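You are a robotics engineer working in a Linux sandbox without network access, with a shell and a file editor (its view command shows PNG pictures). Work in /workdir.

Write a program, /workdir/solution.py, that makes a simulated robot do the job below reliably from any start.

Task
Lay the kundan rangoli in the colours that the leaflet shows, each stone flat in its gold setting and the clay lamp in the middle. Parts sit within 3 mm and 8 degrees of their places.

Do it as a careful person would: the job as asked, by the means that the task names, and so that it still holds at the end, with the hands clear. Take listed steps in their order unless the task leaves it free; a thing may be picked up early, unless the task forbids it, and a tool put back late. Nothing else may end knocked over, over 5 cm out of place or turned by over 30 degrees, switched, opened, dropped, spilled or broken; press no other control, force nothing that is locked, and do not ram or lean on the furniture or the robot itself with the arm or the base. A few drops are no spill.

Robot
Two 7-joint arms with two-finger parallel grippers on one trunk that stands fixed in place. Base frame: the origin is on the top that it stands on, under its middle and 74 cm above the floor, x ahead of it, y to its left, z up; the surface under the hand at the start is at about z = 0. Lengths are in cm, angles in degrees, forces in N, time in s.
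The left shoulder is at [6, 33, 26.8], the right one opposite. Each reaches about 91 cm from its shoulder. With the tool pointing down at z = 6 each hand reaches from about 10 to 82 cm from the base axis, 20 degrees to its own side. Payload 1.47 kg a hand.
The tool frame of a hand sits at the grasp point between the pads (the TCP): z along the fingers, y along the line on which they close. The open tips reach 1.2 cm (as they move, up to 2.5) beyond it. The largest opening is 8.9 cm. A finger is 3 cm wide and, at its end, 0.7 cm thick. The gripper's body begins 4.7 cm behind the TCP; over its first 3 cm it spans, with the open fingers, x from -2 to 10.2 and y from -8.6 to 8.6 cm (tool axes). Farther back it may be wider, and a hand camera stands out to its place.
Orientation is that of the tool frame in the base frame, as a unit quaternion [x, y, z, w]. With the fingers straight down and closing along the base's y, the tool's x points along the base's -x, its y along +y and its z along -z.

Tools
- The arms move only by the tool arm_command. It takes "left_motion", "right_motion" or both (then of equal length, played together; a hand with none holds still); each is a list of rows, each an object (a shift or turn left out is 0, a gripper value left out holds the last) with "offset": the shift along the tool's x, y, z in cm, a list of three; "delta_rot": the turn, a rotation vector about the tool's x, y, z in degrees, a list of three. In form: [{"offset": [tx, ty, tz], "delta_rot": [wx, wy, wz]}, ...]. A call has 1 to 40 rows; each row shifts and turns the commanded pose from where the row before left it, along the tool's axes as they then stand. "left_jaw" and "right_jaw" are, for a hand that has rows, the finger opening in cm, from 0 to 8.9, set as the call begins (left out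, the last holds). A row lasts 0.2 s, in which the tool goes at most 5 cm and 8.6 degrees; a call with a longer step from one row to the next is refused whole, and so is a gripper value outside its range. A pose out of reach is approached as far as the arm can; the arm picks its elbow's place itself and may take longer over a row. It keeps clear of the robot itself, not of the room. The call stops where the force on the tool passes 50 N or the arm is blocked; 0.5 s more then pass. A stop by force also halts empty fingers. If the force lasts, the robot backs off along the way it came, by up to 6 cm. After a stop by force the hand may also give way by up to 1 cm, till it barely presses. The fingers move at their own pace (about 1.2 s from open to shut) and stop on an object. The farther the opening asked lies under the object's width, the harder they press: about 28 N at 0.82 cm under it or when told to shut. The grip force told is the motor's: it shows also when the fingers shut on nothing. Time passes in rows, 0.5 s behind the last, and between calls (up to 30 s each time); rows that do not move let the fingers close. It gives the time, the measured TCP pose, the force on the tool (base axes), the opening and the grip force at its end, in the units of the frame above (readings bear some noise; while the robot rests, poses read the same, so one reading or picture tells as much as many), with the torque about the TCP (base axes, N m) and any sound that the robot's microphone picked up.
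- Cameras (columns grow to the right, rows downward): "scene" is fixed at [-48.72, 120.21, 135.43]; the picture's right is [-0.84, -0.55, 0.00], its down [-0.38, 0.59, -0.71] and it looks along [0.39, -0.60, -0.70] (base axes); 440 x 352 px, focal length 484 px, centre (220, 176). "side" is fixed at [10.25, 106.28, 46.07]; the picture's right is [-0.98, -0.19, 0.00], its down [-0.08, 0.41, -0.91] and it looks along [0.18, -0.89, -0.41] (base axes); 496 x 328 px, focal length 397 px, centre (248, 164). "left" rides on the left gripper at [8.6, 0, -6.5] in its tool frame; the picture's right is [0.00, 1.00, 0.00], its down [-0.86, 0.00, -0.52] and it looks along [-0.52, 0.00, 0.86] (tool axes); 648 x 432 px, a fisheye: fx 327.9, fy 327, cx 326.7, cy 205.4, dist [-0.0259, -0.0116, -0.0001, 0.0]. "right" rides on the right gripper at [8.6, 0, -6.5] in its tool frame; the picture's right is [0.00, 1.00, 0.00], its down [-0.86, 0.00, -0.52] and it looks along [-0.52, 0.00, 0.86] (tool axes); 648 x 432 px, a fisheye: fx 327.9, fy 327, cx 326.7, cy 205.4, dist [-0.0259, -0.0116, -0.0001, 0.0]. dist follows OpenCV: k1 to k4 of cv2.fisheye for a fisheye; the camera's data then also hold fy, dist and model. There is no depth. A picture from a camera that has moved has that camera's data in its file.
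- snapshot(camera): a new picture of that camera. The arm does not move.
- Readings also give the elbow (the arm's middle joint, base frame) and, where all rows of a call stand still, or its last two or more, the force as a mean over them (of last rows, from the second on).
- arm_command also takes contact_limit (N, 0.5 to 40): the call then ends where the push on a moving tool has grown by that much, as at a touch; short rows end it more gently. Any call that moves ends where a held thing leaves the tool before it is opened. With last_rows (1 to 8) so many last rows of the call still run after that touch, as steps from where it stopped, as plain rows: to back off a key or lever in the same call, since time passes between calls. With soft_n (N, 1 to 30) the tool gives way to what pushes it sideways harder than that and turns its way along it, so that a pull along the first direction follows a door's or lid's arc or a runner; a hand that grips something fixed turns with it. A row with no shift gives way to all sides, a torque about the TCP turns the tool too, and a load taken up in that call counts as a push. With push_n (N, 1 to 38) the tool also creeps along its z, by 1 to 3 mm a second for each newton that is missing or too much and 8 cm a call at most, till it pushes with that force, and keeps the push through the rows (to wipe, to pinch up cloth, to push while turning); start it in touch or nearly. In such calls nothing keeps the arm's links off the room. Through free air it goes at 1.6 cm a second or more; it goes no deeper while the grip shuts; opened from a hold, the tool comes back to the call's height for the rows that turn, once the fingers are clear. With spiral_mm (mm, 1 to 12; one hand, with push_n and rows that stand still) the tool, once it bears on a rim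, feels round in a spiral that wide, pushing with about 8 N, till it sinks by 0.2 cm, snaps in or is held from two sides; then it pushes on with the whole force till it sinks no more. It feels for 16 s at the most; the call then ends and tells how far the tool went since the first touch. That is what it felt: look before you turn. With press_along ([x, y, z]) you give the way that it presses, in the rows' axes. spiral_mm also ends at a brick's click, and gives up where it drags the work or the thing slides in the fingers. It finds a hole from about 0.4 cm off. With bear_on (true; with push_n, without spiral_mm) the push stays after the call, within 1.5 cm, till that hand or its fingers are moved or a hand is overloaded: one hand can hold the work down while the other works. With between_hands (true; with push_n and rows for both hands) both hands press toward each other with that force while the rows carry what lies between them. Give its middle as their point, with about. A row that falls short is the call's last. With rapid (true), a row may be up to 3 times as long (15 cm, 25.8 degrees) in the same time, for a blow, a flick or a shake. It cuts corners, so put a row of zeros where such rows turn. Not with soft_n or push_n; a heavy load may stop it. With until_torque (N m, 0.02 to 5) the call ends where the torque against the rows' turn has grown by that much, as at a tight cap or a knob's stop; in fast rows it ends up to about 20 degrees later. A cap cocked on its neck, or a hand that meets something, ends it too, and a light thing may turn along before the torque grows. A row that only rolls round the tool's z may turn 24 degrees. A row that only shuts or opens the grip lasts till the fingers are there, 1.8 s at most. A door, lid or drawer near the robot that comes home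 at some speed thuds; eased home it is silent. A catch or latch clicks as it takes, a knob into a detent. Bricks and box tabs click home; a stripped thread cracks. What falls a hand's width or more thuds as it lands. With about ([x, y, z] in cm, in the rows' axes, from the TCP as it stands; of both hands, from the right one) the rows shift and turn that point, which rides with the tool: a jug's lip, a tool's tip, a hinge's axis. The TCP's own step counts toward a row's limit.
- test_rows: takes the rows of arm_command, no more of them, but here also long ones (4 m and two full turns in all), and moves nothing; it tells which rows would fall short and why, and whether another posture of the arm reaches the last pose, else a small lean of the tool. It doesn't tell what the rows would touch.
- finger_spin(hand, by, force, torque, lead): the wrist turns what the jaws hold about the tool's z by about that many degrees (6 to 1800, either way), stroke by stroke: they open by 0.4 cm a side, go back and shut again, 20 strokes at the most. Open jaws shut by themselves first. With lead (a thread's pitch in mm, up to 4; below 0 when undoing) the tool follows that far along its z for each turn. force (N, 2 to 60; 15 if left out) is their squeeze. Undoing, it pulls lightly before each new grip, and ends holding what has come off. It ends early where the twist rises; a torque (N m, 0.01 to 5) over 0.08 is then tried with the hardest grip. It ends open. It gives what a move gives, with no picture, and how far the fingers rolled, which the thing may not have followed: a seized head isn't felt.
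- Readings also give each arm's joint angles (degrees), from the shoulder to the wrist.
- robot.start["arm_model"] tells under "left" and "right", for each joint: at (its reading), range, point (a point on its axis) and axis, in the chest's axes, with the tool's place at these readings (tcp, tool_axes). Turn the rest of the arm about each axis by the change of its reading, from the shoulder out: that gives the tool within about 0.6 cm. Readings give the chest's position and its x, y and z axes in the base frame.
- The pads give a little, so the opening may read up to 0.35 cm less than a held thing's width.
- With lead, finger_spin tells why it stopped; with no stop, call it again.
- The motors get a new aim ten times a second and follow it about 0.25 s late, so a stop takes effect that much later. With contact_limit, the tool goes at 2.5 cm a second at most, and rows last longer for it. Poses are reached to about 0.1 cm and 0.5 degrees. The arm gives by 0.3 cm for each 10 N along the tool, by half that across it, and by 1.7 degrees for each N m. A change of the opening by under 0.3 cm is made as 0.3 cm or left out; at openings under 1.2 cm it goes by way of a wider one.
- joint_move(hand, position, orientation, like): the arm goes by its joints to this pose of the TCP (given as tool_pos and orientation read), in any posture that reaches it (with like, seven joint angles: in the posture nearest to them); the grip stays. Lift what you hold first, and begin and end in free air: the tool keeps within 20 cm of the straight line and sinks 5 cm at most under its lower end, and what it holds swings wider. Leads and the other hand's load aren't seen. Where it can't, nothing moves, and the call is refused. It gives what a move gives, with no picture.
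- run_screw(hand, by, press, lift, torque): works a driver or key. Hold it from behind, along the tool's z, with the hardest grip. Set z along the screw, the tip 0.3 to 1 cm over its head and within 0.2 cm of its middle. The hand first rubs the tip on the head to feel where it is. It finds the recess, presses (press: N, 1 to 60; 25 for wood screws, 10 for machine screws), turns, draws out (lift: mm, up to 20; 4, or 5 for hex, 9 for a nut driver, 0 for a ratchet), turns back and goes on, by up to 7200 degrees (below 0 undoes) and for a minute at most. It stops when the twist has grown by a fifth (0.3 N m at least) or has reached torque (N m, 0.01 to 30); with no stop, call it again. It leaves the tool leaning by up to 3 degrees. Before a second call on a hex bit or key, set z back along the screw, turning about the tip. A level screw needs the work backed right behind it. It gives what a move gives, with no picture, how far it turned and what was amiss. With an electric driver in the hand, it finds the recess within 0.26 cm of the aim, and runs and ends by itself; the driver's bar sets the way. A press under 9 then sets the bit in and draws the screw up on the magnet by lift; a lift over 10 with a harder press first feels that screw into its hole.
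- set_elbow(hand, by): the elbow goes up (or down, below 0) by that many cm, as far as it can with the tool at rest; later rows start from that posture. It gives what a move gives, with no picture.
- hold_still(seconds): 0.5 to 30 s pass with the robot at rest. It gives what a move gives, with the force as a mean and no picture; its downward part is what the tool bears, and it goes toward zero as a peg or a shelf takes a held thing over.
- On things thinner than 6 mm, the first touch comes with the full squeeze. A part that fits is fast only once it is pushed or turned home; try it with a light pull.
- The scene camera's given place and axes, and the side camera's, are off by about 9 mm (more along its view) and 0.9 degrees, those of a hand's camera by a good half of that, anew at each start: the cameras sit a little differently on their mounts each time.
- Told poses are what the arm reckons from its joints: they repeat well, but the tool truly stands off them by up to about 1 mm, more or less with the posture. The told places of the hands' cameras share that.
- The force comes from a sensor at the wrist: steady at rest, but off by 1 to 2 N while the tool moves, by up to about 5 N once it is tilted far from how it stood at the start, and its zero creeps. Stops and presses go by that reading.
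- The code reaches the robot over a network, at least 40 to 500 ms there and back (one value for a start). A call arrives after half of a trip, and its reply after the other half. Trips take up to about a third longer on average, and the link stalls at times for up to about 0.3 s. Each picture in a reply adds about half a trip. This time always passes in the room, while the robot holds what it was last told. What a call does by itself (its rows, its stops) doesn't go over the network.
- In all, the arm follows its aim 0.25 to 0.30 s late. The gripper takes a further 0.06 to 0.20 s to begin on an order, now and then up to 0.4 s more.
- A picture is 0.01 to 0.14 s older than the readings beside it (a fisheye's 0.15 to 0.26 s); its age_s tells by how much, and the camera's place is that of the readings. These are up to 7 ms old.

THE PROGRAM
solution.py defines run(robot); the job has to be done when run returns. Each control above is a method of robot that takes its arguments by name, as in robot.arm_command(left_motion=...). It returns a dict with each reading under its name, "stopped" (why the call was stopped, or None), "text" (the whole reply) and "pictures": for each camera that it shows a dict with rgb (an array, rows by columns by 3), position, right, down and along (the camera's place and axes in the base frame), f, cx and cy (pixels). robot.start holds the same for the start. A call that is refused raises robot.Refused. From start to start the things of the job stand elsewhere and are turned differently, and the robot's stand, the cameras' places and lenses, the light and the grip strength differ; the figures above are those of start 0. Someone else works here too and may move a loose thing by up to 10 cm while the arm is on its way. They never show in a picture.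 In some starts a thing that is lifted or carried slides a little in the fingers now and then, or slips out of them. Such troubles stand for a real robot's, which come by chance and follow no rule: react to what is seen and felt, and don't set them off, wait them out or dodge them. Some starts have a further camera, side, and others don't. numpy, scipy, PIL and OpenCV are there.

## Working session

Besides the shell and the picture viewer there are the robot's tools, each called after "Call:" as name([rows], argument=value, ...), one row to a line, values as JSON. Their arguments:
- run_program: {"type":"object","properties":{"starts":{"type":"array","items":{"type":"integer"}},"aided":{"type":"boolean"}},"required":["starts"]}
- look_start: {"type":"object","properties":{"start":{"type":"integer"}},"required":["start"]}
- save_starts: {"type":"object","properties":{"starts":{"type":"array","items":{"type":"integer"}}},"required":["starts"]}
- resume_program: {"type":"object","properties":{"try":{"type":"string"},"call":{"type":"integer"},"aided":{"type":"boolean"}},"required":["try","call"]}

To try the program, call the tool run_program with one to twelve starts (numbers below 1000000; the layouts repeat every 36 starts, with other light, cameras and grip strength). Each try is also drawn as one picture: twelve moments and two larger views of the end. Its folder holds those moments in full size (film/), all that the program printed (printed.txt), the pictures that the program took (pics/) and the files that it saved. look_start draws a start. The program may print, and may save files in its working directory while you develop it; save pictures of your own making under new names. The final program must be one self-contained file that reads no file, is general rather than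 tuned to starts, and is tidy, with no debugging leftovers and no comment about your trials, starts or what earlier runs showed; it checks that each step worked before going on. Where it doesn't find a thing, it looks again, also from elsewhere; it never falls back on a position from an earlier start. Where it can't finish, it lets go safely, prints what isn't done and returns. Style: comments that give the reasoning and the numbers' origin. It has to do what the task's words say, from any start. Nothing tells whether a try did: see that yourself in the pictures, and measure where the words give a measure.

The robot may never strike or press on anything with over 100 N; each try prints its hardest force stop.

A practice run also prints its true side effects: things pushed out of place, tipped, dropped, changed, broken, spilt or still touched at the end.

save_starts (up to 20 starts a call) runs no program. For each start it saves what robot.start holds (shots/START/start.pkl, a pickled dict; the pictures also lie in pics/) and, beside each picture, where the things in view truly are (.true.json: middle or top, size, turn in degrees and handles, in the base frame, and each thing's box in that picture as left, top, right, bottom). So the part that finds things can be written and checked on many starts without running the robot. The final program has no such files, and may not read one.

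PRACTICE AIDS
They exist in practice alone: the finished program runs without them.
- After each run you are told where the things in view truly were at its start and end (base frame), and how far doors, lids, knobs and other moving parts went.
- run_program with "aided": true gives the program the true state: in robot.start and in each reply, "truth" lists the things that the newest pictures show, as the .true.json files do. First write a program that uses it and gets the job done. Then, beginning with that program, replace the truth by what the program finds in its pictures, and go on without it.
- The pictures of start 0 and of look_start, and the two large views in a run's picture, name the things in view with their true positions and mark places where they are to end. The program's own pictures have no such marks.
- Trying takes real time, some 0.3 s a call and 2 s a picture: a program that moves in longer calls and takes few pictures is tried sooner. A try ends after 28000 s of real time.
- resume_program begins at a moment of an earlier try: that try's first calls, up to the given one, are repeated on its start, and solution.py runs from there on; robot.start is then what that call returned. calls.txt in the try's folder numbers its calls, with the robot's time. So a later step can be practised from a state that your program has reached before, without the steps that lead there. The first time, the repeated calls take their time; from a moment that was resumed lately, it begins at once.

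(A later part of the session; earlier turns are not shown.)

```bash
cd /workdir && cat dev/hooks.py && cat build.sh && wc -l src/*
```

```text
# ================= development hooks (never in the final file) =================
import pickle as _pk, traceback as _tb, functools as _ft
np.set_printoptions(suppress=True, precision=2, linewidth=200)
_S = dict(n=0, clock=0.0, truth=None, t0=time.time(), job=None, log=[], sb=0)
_F = open('log.txt', 'w')
_LIMIT = 900
class _Abort(BaseException): pass
def _p(*a): print('[%4d %4.0f]' % (_S['n'], _S['clock']), *[str(x).replace('\n', ' ') for x in a], flush=True, file=_F)
def _pp(sh, T): return '%s tilt %.1f yaw %.1f' % (centre_of(sh, T), tilt_of(T), np.degrees(np.arctan2(T[1, 0], T[0, 0])))
class _R:
    def __init__(s, r): s.r = r; s.start = r.start; s.Refused = r.Refused
    def __getattr__(s, k):
        f = getattr(s.r, k)
        def g(**kw):
            _S['n'] += 1
            if _S['n'] > _LIMIT: raise _Abort()
            q0 = _S['job'].arms.joints(kw['hand']) if k == 'joint_move' else None
            try: rep = f(**kw)
            except s.Refused as e:
                _p('    REFUSED', k, str(e)[:50], q0, np.array(kw.get('like', [])).round()); raise
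            _S['clock'] = rep.get('clock', _S['clock'])
            if rep.get('truth'): _S['truth'] = rep['truth']
            txt = rep.get('text', '')
            if k in ('arm_command', 'joint_move'):
                h = kw.get('hand') or ('left' if 'left_motion' in kw else 'right')
                extra = [l[:90] for l in txt.splitlines() if any(w in l.lower() for w in ('leant', 'sound', 'thud', 'heard', 'short'))]
                dev = ''
                if k == 'joint_move':
                    q = np.array(rep[h + '_joint angles']); d = np.abs(q - kw['like']).max()
                    dev = 'OFF %.0f %s %s %s' % (d, q0.round(), np.round(kw['like']), q.round()) if d > 10 else ''
                    _S['log'].append(('move', _S['n'], h, q0, np.array(kw['like']), q))
                if rep['stopped'] or extra or dev or kw.get('contact_limit') or (h + '_jaw') in kw:
                    _p('   ', k, h, 'at', np.array(rep[h + '_tool_pos']), 'w', rep[h + '_grip_width'], 'F', rep[h + '_wrist_force'], 'STOP:' + str(rep['stopped'])[8:70] if rep['stopped'] else '', extra or '', dev)
            return rep
        return g
def _truth(place):
    t = _S['truth']
    if not t: return ''
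    t = t['things']
    if not t: return ''
    e = min(t, key=lambda e: np.linalg.norm(np.array(e.get('centre', [99] * 3)) - place))
    d = place - np.array(e.get('centre', [99] * 3))
    return 'TRUE d=%s yaw %s tilt %s' % (d, e.get('yaw'), e.get('tilt')) if np.linalg.norm(d) < 2 else ''
def _wrap(owner, name, before=None, after=None):
    f = getattr(owner, name) if owner else globals()[name]
    @_ft.wraps(f)
    def g(*a, **k):
        if before: before(*a, **k)
        c = time.process_time(); r = f(*a, **k)
        if after: after(r, time.process_time() - c, *a, **k)
        return r
    setattr(owner, name, g) if owner else globals().__setitem__(name, g)
def _look(r, dt, s, hand):
    r.n = _S['n']; r.hand = hand; _S['view'] = r
    _S['log'].append(('view', r.n, hand, r.tool, s.lens[hand].fix.copy(), s.lens[hand].grey.copy(), s.opening(hand)))
    if _S.get('goal') is not None:
        d = _S['goal'][:3, :3].T @ (r.tool[:3, 3] - _S['goal'][:3, 3])
        _p('  touch', r.n, 'height %.2f' % (r.tool[2, 3] - _S['goal'][2, 3]), 'xy', d[:2], 'turn', Rotation.from_matrix(_S['goal'][:3, :3].T @ r.tool[:3, :3]).as_rotvec(degrees=True))
_wrap(Arms, 'look', after=_look)
_wrap(Job, 'lower', before=lambda s, v, g: _S.update(goal=g), after=lambda *a: _S.update(goal=None))
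_wrap(Job, 'calibrate_hand', after=lambda r, dt, s, h: _p('calibrated', h, s.arms.lens[h].fix, s.arms.lens[h].grey, 'plate', s.room.plate[:3, 3], 'yaw %.2f' % np.degrees(np.arctan2(s.room.plate[1, 0], s.room.plate[0, 0]))))
_wrap(Job, 'prepare', after=lambda r, dt, s: (_S.update(ready=1), _p('room', np.array(s.room.mat), '%.1f %.1f' % (s.room.right_wall, s.room.front_wall), s.room.leaflet_foot, ''.join(x.tint[0] for x in s.settings)), _p('  parts', len(s.parts), ''.join(sorted(x.tint[0] for x in s.parts))), [_p('  part', x.tint, x.place, x.sightings, '%.0f' % x.seen_from) for x in s.parts]))
_wrap(Job, 'handle', before=lambda s, p, t: _p('== handle', p, p.place, 'setbacks', p.setbacks, 'seen', p.sightings, t))
_wrap(None, 'lying_pose', after=lambda r, dt, vs, tint, near, room, props: (_S['log'].append(('lying', _S['n'], [v.n for v in vs], tint, near, r)), _p('  lying', tint, [v.n for v in vs], None if r[0] is None else _pp(SHAPE_OF[tint], r[0]), 'face', r[1], 'score %.2f' % r[2], 'props %d' % len(props), 'cpu %.1f' % dt, '' if r[0] is None else _truth(centre_of(SHAPE_OF[tint], r[0])))))
_wrap(Job, 'plan_grasp', after=lambda r, dt, s, p, t: _p('  grasp NONE') if r is None else _p('  grasp', r[0], 'straight' if r[3] else 'ASIDE', 'tool', r[1].tool[:3, 3], 'tilt %.0f' % (180 - tilt_of(r[1].tool)), 'open %.1f' % r[1].opening, 'cost %.0f' % r[1].cost, 'q', r[2].round(), 'cpu %.1f' % dt))
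def _fit(r, dt, *a, **k): _S['fit'] = r
_wrap(None, 'fit_outline', after=_fit)
_wrap(Job, 'refit', after=lambda r, dt, s, p, vs: _p('  refit', vs[-1].n, _pp(p.shape, p.pose), 'score %.2f' % _S['fit'][1], _truth(p.place)))
def _held(r, dt, v, tint, held, spread):
    sh = SHAPE_OF[tint]
    _S['log'].append(('held', v.n, tint, held, r[0], r[1]))
    _p('  held', v.n, 'd', r[0][:3], 'pitch %.1f' % r[0][4], 'score %.2f' % r[1], _truth(centre_of(sh, v.tool @ held)))
_wrap(None, 'slide_in_hand', after=_held)
def _seated(r, dt, s, part, v):
    T, sc = _S['fit']; seat = _S['plate'] @ inverse(s.room.plate) @ part.pose
    _S['log'].append(('seat', v.n, part.tint, seat, T, sc))
    _p('  seated' if r else '  DOUBT', v.n, part, part.setting.direction, 'off', T[:3, 3] - seat[:3, 3], 'turn %.1f' % angle_of(inverse(seat) @ T), 'score %.2f' % sc, _truth(part.place))
_wrap(Job, 'looks_seated', after=_seated)
_wrap(Job, 'check_seat', before=lambda s, p: _p('  check seat', p))
_wrap(Job, 'inspect', before=lambda s: _p('== inspect'))
_wrap(Job, 'find_plate_again', before=lambda s: _p('== find plate again'))
_wrap(Part, '__init__', after=lambda r, dt, s, *a: _S.get('ready') and _p('  new part', s, s.place, '%.0f' % s.seen_from))
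_wrap(Job, 'gone', after=lambda r, dt, s, p, v: r and _p('  gone', p, p.place))
def _plate(r, dt, v, plate, *a, **k):
    if _S.get('pv') != v.n: _p('  plate', v.n, None if r is None else r[:3, 3] - plate[:3, 3])
    _S.update(plate=r, pv=v.n)
_wrap(None, 'plate_in_view', after=_plate)
_wrap(Job, 'put_aside', before=lambda s: _p('  put aside'))
_wrap(Job, 'set_down', before=lambda s, g: _p('  set down', _pp(s.held.shape, g @ s.gripped), 'tool', g[:3, 3], 'tilt %.0f' % (180 - tilt_of(g))))
_wrap(Job, 'search', before=lambda s, t, a: _p('  search', t))
_wrap(Setback, '__init__', before=lambda s, *a: (_S.update(goal=None, sb=_S['sb'] + 1), _p('  !! SETBACK', *a, '(fit %.2f)' % _S.get('fit', (0, 0))[1])))
_wrap(Job, '__init__', after=lambda r, dt, s, robot: _S.update(job=s))
_run = run
def run(robot):
    import builtins
    globals()['print'] = lambda *a, **k: None if a[:1] == ('Setback:',) else builtins.print(*a, **k)
    try: _run(_R(robot))
    except BaseException: _tb.print_exc(file=__import__('sys').stdout, limit=-4); _tb.print_exc(file=_F)
    j = _S['job']
    _p('END', 'laid', len(j.laid()), 'loose', [(p.tint, p.place) for p in j.parts if not p.setting])
    print('laid', len(j.laid()), 'setbacks', _S['sb'], 'calls', _S['n'], 'real %.0f' % (time.time() - _S['t0']))
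    _pk.dump(dict(log=_S['log'], plate=j.room.plate, room=vars(j.room)), open('log.pkl', 'wb'))
#!/bin/bash
cd /workdir; cat src/p*.py > dev/lib.py
[ "$1" = sol ] && cp dev/lib.py solution.py
[ "$1" = dbg ] && cat dev/lib.py dev/hooks.py > solution.py
true
  188 src/p1_kin.py
  260 src/p2_room.py
   99 src/p3_view.py
  275 src/p4_parts.py
  196 src/p5_plate.py
  180 src/p6_arms.py
  145 src/p7_grasp.py
  580 src/p8_job.py
 1923 total
```

```bash
cd /workdir && sed -i "s/    t = t\['things'\]/    t = t['things'] if isinstance(t, dict) else t/" dev/hooks.py && ./build.sh dbg && cat src/p1_kin.py src/p2_room.py src/p3_view.py
```

```text
import time
from collections import namedtuple
from functools import cache, cached_property
from itertools import islice, product

import cv2
import numpy as np
from scipy.spatial import ConvexHull
from scipy.spatial.transform import Rotation

HANDS = ("left", "right")
UP = np.array([0.0, 0.0, 1.0])


def other_than(hand):
    return HANDS[1 - HANDS.index(hand)]


def unit(v):
    v = np.asarray(v, float)
    return v / np.linalg.norm(v, axis=-1, keepdims=True)


def turn(axis, degrees):
    """Rotation matrices about the x, y or z axis; degrees may be an array."""
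    a = np.radians(np.asarray(degrees, float))
    i = "xyz".index(axis)
    j, k = (i + 1) % 3, (i + 2) % 3
    R = np.zeros(a.shape + (3, 3))
    R[..., i, i] = 1
    R[..., j, j] = R[..., k, k] = np.cos(a)
    R[..., k, j] = np.sin(a)
    R[..., j, k] = -np.sin(a)
    return R


def frame(R=np.eye(3), p=(0, 0, 0)):
    """4 x 4 poses from rotations and places; either may be a stack."""
    R, p = np.asarray(R, float), np.asarray(p, float)
    T = np.zeros(np.broadcast_shapes(R.shape[:-2], p.shape[:-1]) + (4, 4))
    T[..., :3, :3], T[..., :3, 3], T[..., 3, 3] = R, p, 1
    return T


def inverse(T):
    R = np.swapaxes(T[..., :3, :3], -1, -2)
    return frame(R, -(R @ T[..., :3, 3:])[..., 0])


def carry(T, points):
    """Points (n, 3) given in the frames T, in the frame that T is given in."""
    return points @ np.swapaxes(T[..., :3, :3], -1, -2) + T[..., None, :3, 3]


def shifted(T, by):
    T = np.array(T)
    T[..., :3, 3] += by
    return T


def twist(x):
    """Pose from a shift (cm) and a rotation vector (degrees)."""
    return frame(Rotation.from_rotvec(x[3:6], degrees=True).as_matrix(), x[:3])


def angle_of(R):
    return np.degrees(np.arccos(np.clip((np.trace(R[..., :3, :3], axis1=-2, axis2=-1) - 1) / 2, -1, 1)))


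def tilt_of(T):
    return np.degrees(np.arccos(np.clip(T[..., 2, 2], -1, 1)))


def wrap(degrees, period=360.0):
    return (degrees + period / 2) % period - period / 2


def pointing_down(p, yaw=0.0, pitch=0.0):
    """Tool pose with the fingers down. At yaw 0 the camera is on the robot's side; a positive
    pitch lowers the camera and turns its view toward the vertical."""
    return frame(turn("z", yaw) @ np.diag([-1.0, 1, -1]) @ turn("y", pitch), p)


# ---------------------------------------------------------------------------------------------
# Kinematics. The figures are arm_model's, turned back to all joints at zero (arm straight up),
# from the right shoulder. The left arm is the right one's mirror image at equal readings.
# ---------------------------------------------------------------------------------------------
SHOULDER = np.array([6.0, -33.0, 26.8])
ELBOW = np.array([5.25, 0, 29.3])
WRIST = np.array([-2.5, 0, 63.55])
FLANGE = np.array([-10.1, 0, 73.25])
TOOL_AT_ZERO = frame(np.diag([-1.0, -1, 1]), [-10.1, 0, 88.23])
PIVOTS = [np.zeros(3)] * 3 + [ELBOW, WRIST, WRIST, FLANGE]
Q_MIN = np.array([-175.0, -116, -175, -3, -175, -95, -175])
Q_MAX = np.array([175.0, 118, 175, 181, 175, 178, 175])
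MIRROR = np.diag([1.0, -1, 1, 1])


def mirrored(hand, T):
    return MIRROR @ T @ MIRROR if hand == "left" else T


def joint_frame(j, degrees):
    R = turn("zy"[j % 2], degrees)
    return frame(R, PIVOTS[j] - R @ PIVOTS[j])


def link_frames(q):
    """Frames of the right arm's column, its seven links and its tool, for readings (..., 7)."""
    q = np.asarray(q, float)
    frames = [frame(p=np.broadcast_to(SHOULDER, q.shape[:-1] + (3,)))]
    for j in range(7):
        frames.append(frames[-1] @ joint_frame(j, q[..., j]))
    return frames + [frames[-1] @ TOOL_AT_ZERO]


def tool_pose(hand, q):
    return mirrored(hand, link_frames(q)[-1])


def postures(hand, poses, step=10.0):
    """Joint angles that reach the tool poses (n, 4, 4), and the index of the pose of each.

    The last joint is stepped through its range. That fixes the wrist; its distance from the
    shoulder fixes the elbow, and the arm's swivel follows from joints 5 and 6 being square."""
    q7 = np.arange(-170.0, 170.1, step)
    link6 = (mirrored(hand, poses) @ inverse(TOOL_AT_ZERO))[:, None] @ joint_frame(6, -q7)
    index = np.repeat(np.arange(len(poses)), len(q7))
    q7, link6 = np.tile(q7, len(poses)), link6.reshape(-1, 4, 4)
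    reach = link6[:, :3, :3] @ WRIST + link6[:, :3, 3] - SHOULDER
    upper, fore = np.linalg.norm(ELBOW), np.linalg.norm(WRIST - ELBOW)
    bend = ((reach ** 2).sum(1) - upper ** 2 - fore ** 2) / (2 * upper * fore)
    straight = np.arctan2(ELBOW[0], ELBOW[2]) - np.arctan2(*(WRIST - ELBOW)[::2])
    q4 = np.degrees(np.arccos(np.clip(bend, -1, 1)) + straight)
    R4 = turn("y", q4)
    line, line0 = unit(reach), unit(ELBOW + R4 @ (WRIST - ELBOW))
    square0 = np.cross([0, 1.0, 0], line0)
    axis6 = link6[:, :3, 1]
    along = (axis6 * line).sum(1)
    across = np.sqrt(np.maximum(1 - along ** 2, 1e-9))
    e1 = (axis6 - along[:, None] * line) / across[:, None]
    cos = -along * (R4[:, :, 2] * line0).sum(1) / (across * (R4[:, :, 2] * square0).sum(1))
    exists = (np.abs(bend) < 1) & (np.abs(cos) < 1)
    sin = np.sqrt(np.maximum(1 - cos ** 2, 0))
    found = []
    for swivel in (1, -1):
        square = cos[:, None] * e1 + swivel * sin[:, None] * np.cross(line, e1)
        R3 = (np.stack([line, square, np.cross(line, square)], 2)
              @ np.stack([line0, square0, np.cross(line0, square0)], 1))
        R56 = np.swapaxes(R3 @ R4, 1, 2) @ link6[:, :3, :3]
        q5 = np.degrees(np.arctan2(-R56[:, 0, 1], R56[:, 1, 1]))
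        q6 = np.degrees(np.arctan2(-R56[:, 2, 0], R56[:, 2, 2]))
        for s in (1, -1):
            q1 = np.degrees(np.arctan2(s * R3[:, 1, 2], s * R3[:, 0, 2]))
            q3 = np.degrees(np.arctan2(s * R3[:, 2, 1], -s * R3[:, 2, 0]))
            found.append(np.stack([q1, s * tilt_of(R3), q3, q4, q5, q6, q7], 1))
    q = np.concatenate(found)
    keep = np.tile(exists, 4) & (joint_slack(q) > 0)
    return q[keep], np.tile(index, 4)[keep]


def joint_slack(q):
    return np.minimum(q - Q_MIN, Q_MAX - q).min(-1)


def follow(hand, q, poses):
    """Where the joints (n, 7) go when the tool moves on to poses close by with the least joint
    motion, as it does under arm_command. Also returns how far (cm) each pose is missed."""
    goal, q = mirrored(hand, poses), np.array(q, float)
    lever = 20.0  # cm of miss that one radian of turn counts for
    for _ in range(7):
        frames = link_frames(q)
        tool = frames[-1]
        spin = Rotation.from_matrix(goal[..., :3, :3] @ np.swapaxes(tool[..., :3, :3], -1, -2))
        miss = np.concatenate([goal[..., :3, 3] - tool[..., :3, 3], lever * spin.as_rotvec()], -1)
        size = np.linalg.norm(miss, axis=-1)
        if size.max() < 0.02:
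            break
        columns = []
        for j in range(7):
            axis = frames[j][..., :3, 2 - j % 2]
            arm = tool[..., :3, 3] - carry(frames[j], PIVOTS[j][None])[..., 0, :]
            columns.append(np.concatenate([np.cross(axis, arm), lever * axis], -1))
        J = np.stack(columns, -1)
        Jt = np.swapaxes(J, -1, -2)
        miss *= np.minimum(1, 4 / np.maximum(size, 1e-9))[..., None]
        q += np.degrees(Jt @ np.linalg.solve(J @ Jt + 0.3 * np.eye(6), miss[..., None]))[..., 0]
    return q, size


# ---------------------------------------------------------------------------------------------
# Shapes of the robot and the room, as balls and distance functions. The robot keeps clear only
# of itself, and the wall on the right is within reach of the elbow.
# ---------------------------------------------------------------------------------------------
def balls(capsules, spacing=0.8):
    """Rows (x, y, z, radius) along capsules (end, end, radius), spaced by a share of the radius."""
    rows = []
    for a, b, r in capsules:
        n = int(np.ceil(np.linalg.norm(np.subtract(b, a)) / (spacing * r))) + 1
        rows += [(*p, r) for p in np.linspace(a, b, n)]
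    return np.array(rows)


# Outlines of the links as the cameras show them, in the frame of the arm straight up.
LINK_BALLS = [balls(c) for c in (
    [((0, 0, -24), (0, 0, -12), 4.7), ((-7, -1.5, -24), (-7, 1.5, -24), 2.0)],
    [((0, 0, -8.5), (0, 0, 0), 4.7), ((0, 3.5, 0), (0, 6, 0), 4.8)],
    [((0, 8.5, 0), (0, 8.5, 12), 4.8), ((0, 5, 12), (0, 0, 12), 4.8), ((0, 0, 15), (0, 0, 18), 4.5)],
    [((1.5, 0, 21), (5.25, 0, 29.3), 4.5), ((5.25, -3, 29.3), (5.25, -6, 29.3), 4.4)],
    [((5.25, -8, 29.3), (-2.5, -8, 39), 4.3), ((-2.5, -4, 39), (-2.5, 0, 39.5), 4.4),
     ((-2.5, 0, 43), (-2.5, 0, 46), 4.1)],
    [((-2.5, 0, 49), (-2.5, 0, 51), 4.0), ((-2.5, -3, 54), (-2.5, -6.5, 63.55), 3.7)],
    [((-2.5, -3.5, 63.55), (-2.5, 2, 63.55), 4.0), ((-6, 0, 63.55), (-6, 0, 63.55), 4.0),
     ((-10.1, 0, 62), (-10.1, 0, 71), 4.1)],
)]
LINK_OF_BALL = np.concatenate([[k] * len(b) for k, b in enumerate(LINK_BALLS)])
LINK_RADII = np.concatenate([b[:, 3] for b in LINK_BALLS])
# The camera mast between the arms: foot, bracket, pole.
MAST_BALLS = balls([((0, 0, 0), (0, 0, 5), 4.5), ((6, 0, 10), (-8, 0, 10), 3.0),
                    ((0, 0, 12), (-17, 0, 80), 2.5), ((-12, 0, 92), (0, 0, 100), 7.0)])
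WIDEST = 8.9
FINGER_WIDTH = 3.0


def tip_reach(opening):
    """How far the finger tips stand beyond the TCP: they swing on 5.5 cm links."""
    return 2.5 - 5.5 + np.sqrt(5.5 ** 2 - (opening / 2 - 0.9) ** 2)


@cache
def body_balls(opening):
    """The gripper behind its fingers, in the tool frame: wrist, housing, camera and knuckles."""
    parts = [((0, 0, -10), (0, 0, -15), 4.2), ((0, -4, -16), (0, 4, -16), 1.8),
             ((-4.2, 0, -9), (-4.2, 0, -12), 1.8), ((0, -3.5, -7), (0, 3.5, -7), 2.3),
             ((9.3, 0, -7.8), (9.3, 0, -7.8), 2.3), ((8, 0, -9), (3.7, 0, -12), 1.1)]
    for s in (1, -1):
        knuckle = (0, s * (4.8 + opening / 3), -3.45 - 0.35 * opening)
        parts += [((0, s * (opening / 2 + 1.3), tip_reach(opening) - 5.2), knuckle, 1.3),
                  (knuckle, (0, s * 4.5, -9), 1.3)]
    return balls(parts, 1.0)


def finger_points(opening):
    """Points on the last 3 cm of both fingers, which thicken from 0.7 cm at their ends."""
    across = np.linspace(-FINGER_WIDTH / 2, FINGER_WIDTH / 2, 7)
    return np.array([(x, s * (opening / 2 + out), tip_reach(opening) - up) for x in across for s in (1, -1)
                     for out, up in ((0, 0), (0.7, 0), (0, 1), (0.85, 1), (1.0, 2), (1.15, 3))])


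def hand_balls(opening):
    y, z = opening / 2, tip_reach(opening)
    fingers = [((x, s * (y + 0.4), z - 0.6), (x, s * (y + 0.7), z - 4), 0.9) for x in (-0.9, 0.9) for s in (1, -1)]
    return np.vstack([body_balls(opening), balls(fingers, 1.3)])


def arm_points(hand, q):
    """Centres of the link balls, and the tool's pose, in the base frame."""
    frames = link_frames(q)
    points = np.concatenate([carry(T, b[:, :3]) for T, b in zip(frames, LINK_BALLS)], -2)
    return points * ([1, -1, 1] if hand == "left" else 1), mirrored(hand, frames[-1])


def gaps(points, radii, others, other_radii):
    """Smallest gap from each ball (..., n) to the other balls (..., m)."""
    square = ((points ** 2).sum(-1)[..., None] + (others ** 2).sum(-1)[..., None, :]
              - 2 * points @ np.swapaxes(others, -1, -2))
    return (np.sqrt(np.maximum(square, 0)) - other_radii).min(-1) - radii


def outside(excess):
    """Distance to a box or wedge, from the distances to its faces (last axis)."""
    return np.linalg.norm(np.maximum(excess, 0), axis=-1) + np.minimum(excess.max(-1), 0)


def to_cylinder(P, centre, radius, top):
    return outside(np.stack([np.linalg.norm(P[..., :2] - centre, axis=-1) - radius, P[..., 2] - top], -1))


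def to_columns(P):
    return to_cylinder(np.abs(P), np.abs(SHOULDER[:2]), 4.7, SHOULDER[2])


# Measured by touch and with the calibrated hand cameras.
LEAFLET_SLOPE = np.radians(60.0)
LEAFLET_SIZE = (42.0, 29.7)  # A3
MAT_TOP = 0.9
PLATE_TOP, PLATE_RADIUS = 1.86, 14.5
RIM_HEIGHT = 0.3  # of the gold settings


class Room:
    """The plate and what stands round it, all square to the robot's base. The offsets from the
    plate only tell where to look: each is measured before the work begins."""

    def __init__(self, plate):
        self.plate = plate
        x, y = plate[:2, 3]
        self.right_wall, self.front_wall = y - 69.0, x + 38.5
        self.leaflet_foot = np.array([x + 18.4, y])  # the middle of the sheet's lower edge
        self.mat = [x - 15.5, x + 16.5, y - 41.0, y + 41.0]  # x from, x to, y from, y to

    def to_walls(self, P):
        return np.minimum(P[..., 1] - self.right_wall, self.front_wall - P[..., 0])

    def to_leaflet(self, P):
        """The sheet and the prop behind it, taken as one wedge up to the wall."""
        x, y, z = P[..., 0] - self.leaflet_foot[0], P[..., 1] - self.leaflet_foot[1], P[..., 2]
        face = np.maximum(z * np.cos(LEAFLET_SLOPE) - x * np.sin(LEAFLET_SLOPE),
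                          z - LEAFLET_SIZE[1] * np.sin(LEAFLET_SLOPE) - 0.5)
        return outside(np.stack([face, np.abs(y) - LEAFLET_SIZE[0] / 2], -1))

    def to_mat(self, P):
        x0, x1, y0, y1 = self.mat
        return outside(np.stack([np.abs(P[..., 0] - (x0 + x1) / 2) - (x1 - x0) / 2,
                                 np.abs(P[..., 1] - (y0 + y1) / 2) - (y1 - y0) / 2,
                                 P[..., 2] - MAT_TOP], -1))

    def to_ground(self, P, rims=RIM_HEIGHT):
        """Distance to whatever a part can lie on: table, mat, plate and the arms' flanges."""
        return np.minimum.reduce([
            P[..., 2], self.to_mat(P), to_cylinder(P, self.plate[:2, 3], PLATE_RADIUS, PLATE_TOP + rims),
            to_cylinder(np.abs(P), np.abs(SHOULDER[:2]), 6.3, 1.2)])

    def level_at(self, place):
        """Height of the ground under a point."""
        if np.linalg.norm(place[:2] - self.plate[:2, 3]) < PLATE_RADIUS:
            return PLATE_TOP
        return MAT_TOP if self.to_mat(place * [1, 1, 0]) < 0 else 0.0

    def on_table(self, place):
        """The table ends 7 cm behind the robot's middle and 60 cm to the left of the plate's."""
        return place[0] > -7.5 and place[1] < self.plate[1, 3] + 62 and self.to_walls(place) > 0

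    def in_sight(self, eyes, target, margin=2.0):
        """Whether neither the leaflet nor the mast nor an arm's column hides the target."""
        P = np.linspace(eyes, np.broadcast_to(target, eyes.shape), 40, axis=-2)
        clear = np.minimum.reduce([self.to_leaflet(P), gaps(P, 0, MAST_BALLS[:, :3], MAST_BALLS[:, 3]), to_columns(P)])
        return clear.min(-1) > np.clip(clear[..., -1] - 0.3, 0, margin)


OVER_PARTS = 6.5  # 1.8 cm over the highest thing, the lamp's wick on the plate


class Space:
    """Clearance of one arm while the other stands still. Each figure has its safety margin taken
    off, so that anything over 0 is free. load: a ball round what the hand holds, or None."""

    def __init__(self, room, hand, other_q, opening, load=None):
        self.room, self.hand = room, hand
        self.gripper = hand_balls(opening) if load is None else np.vstack([hand_balls(opening), load])
        points, tool = arm_points(other_than(hand), other_q)
        wide = hand_balls(WIDEST)
        self.others = np.vstack([points, carry(tool, wide[:, :3])])
        self.other_radii = np.concatenate([LINK_RADII, wide[:, 3]])

    def headroom(self, tools):
        """How far the whole hand is over whatever lies on the table."""
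        return (carry(tools, self.gripper[:, :3])[..., 2] - self.gripper[:, 3]).min(-1) - OVER_PARTS

    def way_down(self, tools):
        """Chains (..., 3, 4, 4) that come down on the tool poses from over all parts: first along
        the fingers, which keeps clear of tall things, and the last 2.8 cm as steeply as they fit."""
        across, ahead = tools[..., :3, 1], tools[..., :3, 2]
        up = UP - across * across[..., 2:]
        lack = np.maximum(0.8 - self.headroom(tools), 0)[..., None]
        near = shifted(tools, up * np.minimum(lack, 2.8) / np.maximum(up[..., 2:], 0.4))
        far = shifted(near, ahead * np.maximum(lack - 2.8, 0) / np.minimum(ahead[..., 2:], -0.4))
        return np.stack([far, near, tools], -3)

    def of_hand(self, tools):
        P, r = carry(tools, self.gripper[:, :3]), self.gripper[:, 3]
        return np.minimum.reduce([
            self.room.to_walls(P) - r - 2.0, self.room.to_leaflet(P) - r - 0.7,
            gaps(P, r, MAST_BALLS[:, :3], MAST_BALLS[:, 3]) - 0.7, to_columns(P) - r - 1.8,
            gaps(P, r, self.others, self.other_radii) - 1.5]).min(-1)

    def of_arm(self, q):
        points, tools = arm_points(self.hand, q)

        def links(first, last):
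            pick = (LINK_OF_BALL >= first) & (LINK_OF_BALL <= last)
            return points[..., pick, :], LINK_RADII[pick]
        P, r = links(1, 6)
        hand = carry(tools, self.gripper[:, :3]), self.gripper[:, 3]
        distances = [self.room.to_walls(P) - r - 3.0, self.room.to_leaflet(P) - r - 2.0,
                     P[..., 2] - r - OVER_PARTS, gaps(P, r, MAST_BALLS[:, :3], MAST_BALLS[:, 3]) - 2.0,
                     gaps(P, r, self.others, self.other_radii) - 3.0,
                     # Any nearer to itself than this, the arm refuses to go.
                     gaps(*links(5, 6), *links(0, 2)) - 1.5, gaps(*links(4, 4), *links(0, 1)) - 0.5,
                     gaps(*hand, *links(0, 1)) - 2.5, gaps(*hand, *links(2, 4)) - 1.2]
        return np.minimum(np.concatenate(distances, -1).min(-1), self.of_hand(tools))

    def passable(self, a, b, floor):
        q = np.linspace(a, b, int((np.abs(b - a) * JOINT_LEVERS).sum() / 170) + 3)  # steps of 3 cm
        return self.headroom(tool_pose(self.hand, q)).min() >= 0 and self.of_arm(q).min() >= floor

    def route(self, start, goal, rng):
        """Postures to go through, straight, or over a raised middle, or by two trees grown together."""
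        # An end that is itself inside a margin may be left or reached at that clearance.
        floor = min(0.0, self.of_arm(np.array([start, goal])).min() - 0.2)
        if self.passable(start, goal, floor):
            return [goal]
        for lift in (2, 5, 10, 18):
            middle = (start + goal) / 2
            ends = tool_pose(self.hand, np.array([start, goal]))
            over = tool_pose(self.hand, middle)
            over[2, 3] = ends[:, 2, 3].mean() + lift
            middle = follow(self.hand, middle, over)[0]
            if joint_slack(middle) > 5 and self.passable(start, middle, floor) and self.passable(middle, goal, floor):
                return [middle, goal]
        trees = [[[start]], [[goal]]]
        for attempt in range(600):
            grown, other = trees[attempt % 2], trees[1 - attempt % 2]
            spread = 8 + attempt / 5
            aim = start + rng.random() * (goal - start) + rng.normal(0, spread, 7)
            branch = min(grown, key=lambda path: effort(path[-1], aim))
            step = branch[-1] + (aim - branch[-1]) * min(1, 60 / effort(branch[-1], aim))
            step = np.clip(step, Q_MIN + 8, Q_MAX - 8)
            if not self.passable(branch[-1], step, floor):
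                continue
            grown.append(branch + [step])
            meeting = min(other, key=lambda path: effort(path[-1], step))
            if self.passable(step, meeting[-1], floor):
                path = grown[-1] + meeting[::-1]
                return self.shortened(path if attempt % 2 == 0 else path[::-1], floor)
        return None

    def shortened(self, path, floor):
        kept, i = [], 0
        while i < len(path) - 1:
            i = next(j for j in range(len(path) - 1, i, -1)
                     if j == i + 1 or self.passable(path[i], path[j], floor))
            kept.append(path[i])
        return kept


# How far (cm) each joint is from the farthest thing that it swings, roughly.
JOINT_LEVERS = np.array([60.0, 60, 50, 50, 28, 28, 10])


def effort(a, b):
    return np.sqrt((((b - a) * JOINT_LEVERS / 60) ** 2).sum(-1))


def awkwardness(q):
    """Cost of a posture: best with the elbow up and bent, the wrist straight and no joint near its end."""
    return (25 * (1 - np.cos(np.radians(q[..., 1]))) + np.abs(q[..., 2]) / 8 + np.abs(q[..., 4]) / 8
            + np.maximum(55 - q[..., 3], 0) / 2 + 2 * np.maximum(15 - joint_slack(q), 0))


# ---------------------------------------------------------------------------------------------
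# Pictures. Only the hand cameras are used: they come close, and they can be calibrated.
# ---------------------------------------------------------------------------------------------
class Lens:
    """How a hand camera differs from what is told of it."""

    def __init__(self):
        self.fix = np.zeros(10)  # mount shift (cm) and turn (degrees); focal share, cx, cy, k1
        self.grey = np.ones(3)   # the mat's colour, which is taken as neutral


class View:
    def __init__(self, picture, lens):
        self.picture, self.lens = picture, lens
        axes = np.array([picture["right"], picture["down"], picture["along"]]).T
        self.told = frame(Rotation.from_matrix(axes).as_matrix(), picture["position"])
        self.size = np.array(picture["rgb"].shape[1::-1])
        self.correct(lens.fix)

    def correct(self, fix, nudge=np.eye(4)):
        self.pose = self.told @ twist(fix) @ nudge
        self.eye = self.pose[:3, 3]
        self.focal = np.array([self.picture["f"], self.picture["fy"]]) * (1 + fix[6])
        self.centre = np.array([self.picture["cx"], self.picture["cy"]]) + fix[7:9]
        self.bend = [*self.picture["dist"][:0:-1], self.picture["dist"][0] + fix[9], 1]

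    @cached_property
    def colours(self):
        return (self.picture["rgb"] / self.lens.grey).astype(np.float32)

    def project(self, P):
        q = (P - self.eye) @ self.pose[:3, :3]
        r = np.hypot(q[..., 0], q[..., 1]) + 1e-12
        angle = np.minimum(np.arctan2(r, q[..., 2]), 1.4)
        return q[..., :2] * (angle * np.polyval(self.bend, angle ** 2) / r)[..., None] * self.focal + self.centre

    def rays(self, pixels):
        xy = (pixels - self.centre) / self.focal
        r = angle = np.linalg.norm(xy, axis=-1, keepdims=True) + 1e-12
        for _ in range(8):
            angle = r / np.polyval(self.bend, angle ** 2)
        return np.concatenate([np.sin(angle) * xy / r, np.cos(angle)], -1) @ self.pose[:3, :3].T

    def on_level(self, pixels, z):
        """Where the rays meet the height z; those that miss it end far away."""
        rays = self.rays(pixels)
        return self.eye + rays * ((z - self.eye[2]) / np.minimum(rays[..., 2:], -1e-3))

    def holds(self, pixels, margin=4):
        """The fisheye's circle of 320 px cuts off the picture's corners."""
        return ((pixels > margin).all(-1) & (pixels < self.size - 1 - margin).all(-1)
                & (np.linalg.norm(pixels - self.centre, axis=-1) < 320 - margin))

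    def sample(self, pixels):
        """Colours at a grid (rows, columns, 2) of pixel positions."""
        return cv2.remap(self.colours, pixels.astype(np.float32), None, cv2.INTER_LINEAR)


# Hue range (degrees) of each part once the mat is made grey, and about half of its saturation.
# The wooden top has a hue of 33 and a saturation under 0.23.
TINTS = {"pink": (-62, -19, 0.22), "red": (-19, 7, 0.33), "orange": (7, 33, 0.42),
         "yellow": (45, 64, 0.42), "green": (105, 185, 0.24), "blue": (205, 255, 0.30),
         "clay": (2, 33, 0.36), "wax": (38, 66, 0.20)}


def hue_and_saturation(colours):
    # The 6 grey levels added keep the grain of dark places from passing for colour.
    hsv = cv2.cvtColor(colours + np.float32(6), cv2.COLOR_RGB2HSV)
    return (hsv[..., 0] + 90) % 360 - 90, hsv[..., 1]


def likeness(colours, tint):
    """From 0 to 1, how well each pixel has the tint; 0.5 is the border."""
    hue, saturation = hue_and_saturation(colours)
    low, high, least = TINTS[tint]
    within = 0.5 + np.minimum(hue - low, high - hue) / 8
    return np.clip(np.minimum(within, 0.5 + 1.4 * (saturation / least - 1)), 0, 1)


def patches(colours, tint):
    """Which pixels may belong to a part; the lamp is filled with wax."""
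    return np.any([likeness(colours, t) > 0.5 for t in ((tint, "wax") if tint == "clay" else (tint,))], 0)


def solve(residuals, x, rounds=5, soft=None):
    """Gauss-Newton. residuals(x) gives (measurements, priors), both in standard deviations; with
    soft, measurements count less and less beyond that many."""
    x = np.array(x, float)
    for _ in range(rounds):
        measured, priors = residuals(x)
        r = np.concatenate([measured, priors])
        J = np.stack([(np.concatenate(residuals(x + d)) - r) / 1e-4 for d in 1e-4 * np.eye(len(x))], 1)
        weight = np.ones(len(r))
        if soft:
            weight[:len(measured)] = 1 / (1 + (measured / soft) ** 2)
        x -= np.linalg.solve(J.T * weight @ J + 1e-6 * np.eye(len(x)), J.T * weight @ r)
    return x
```

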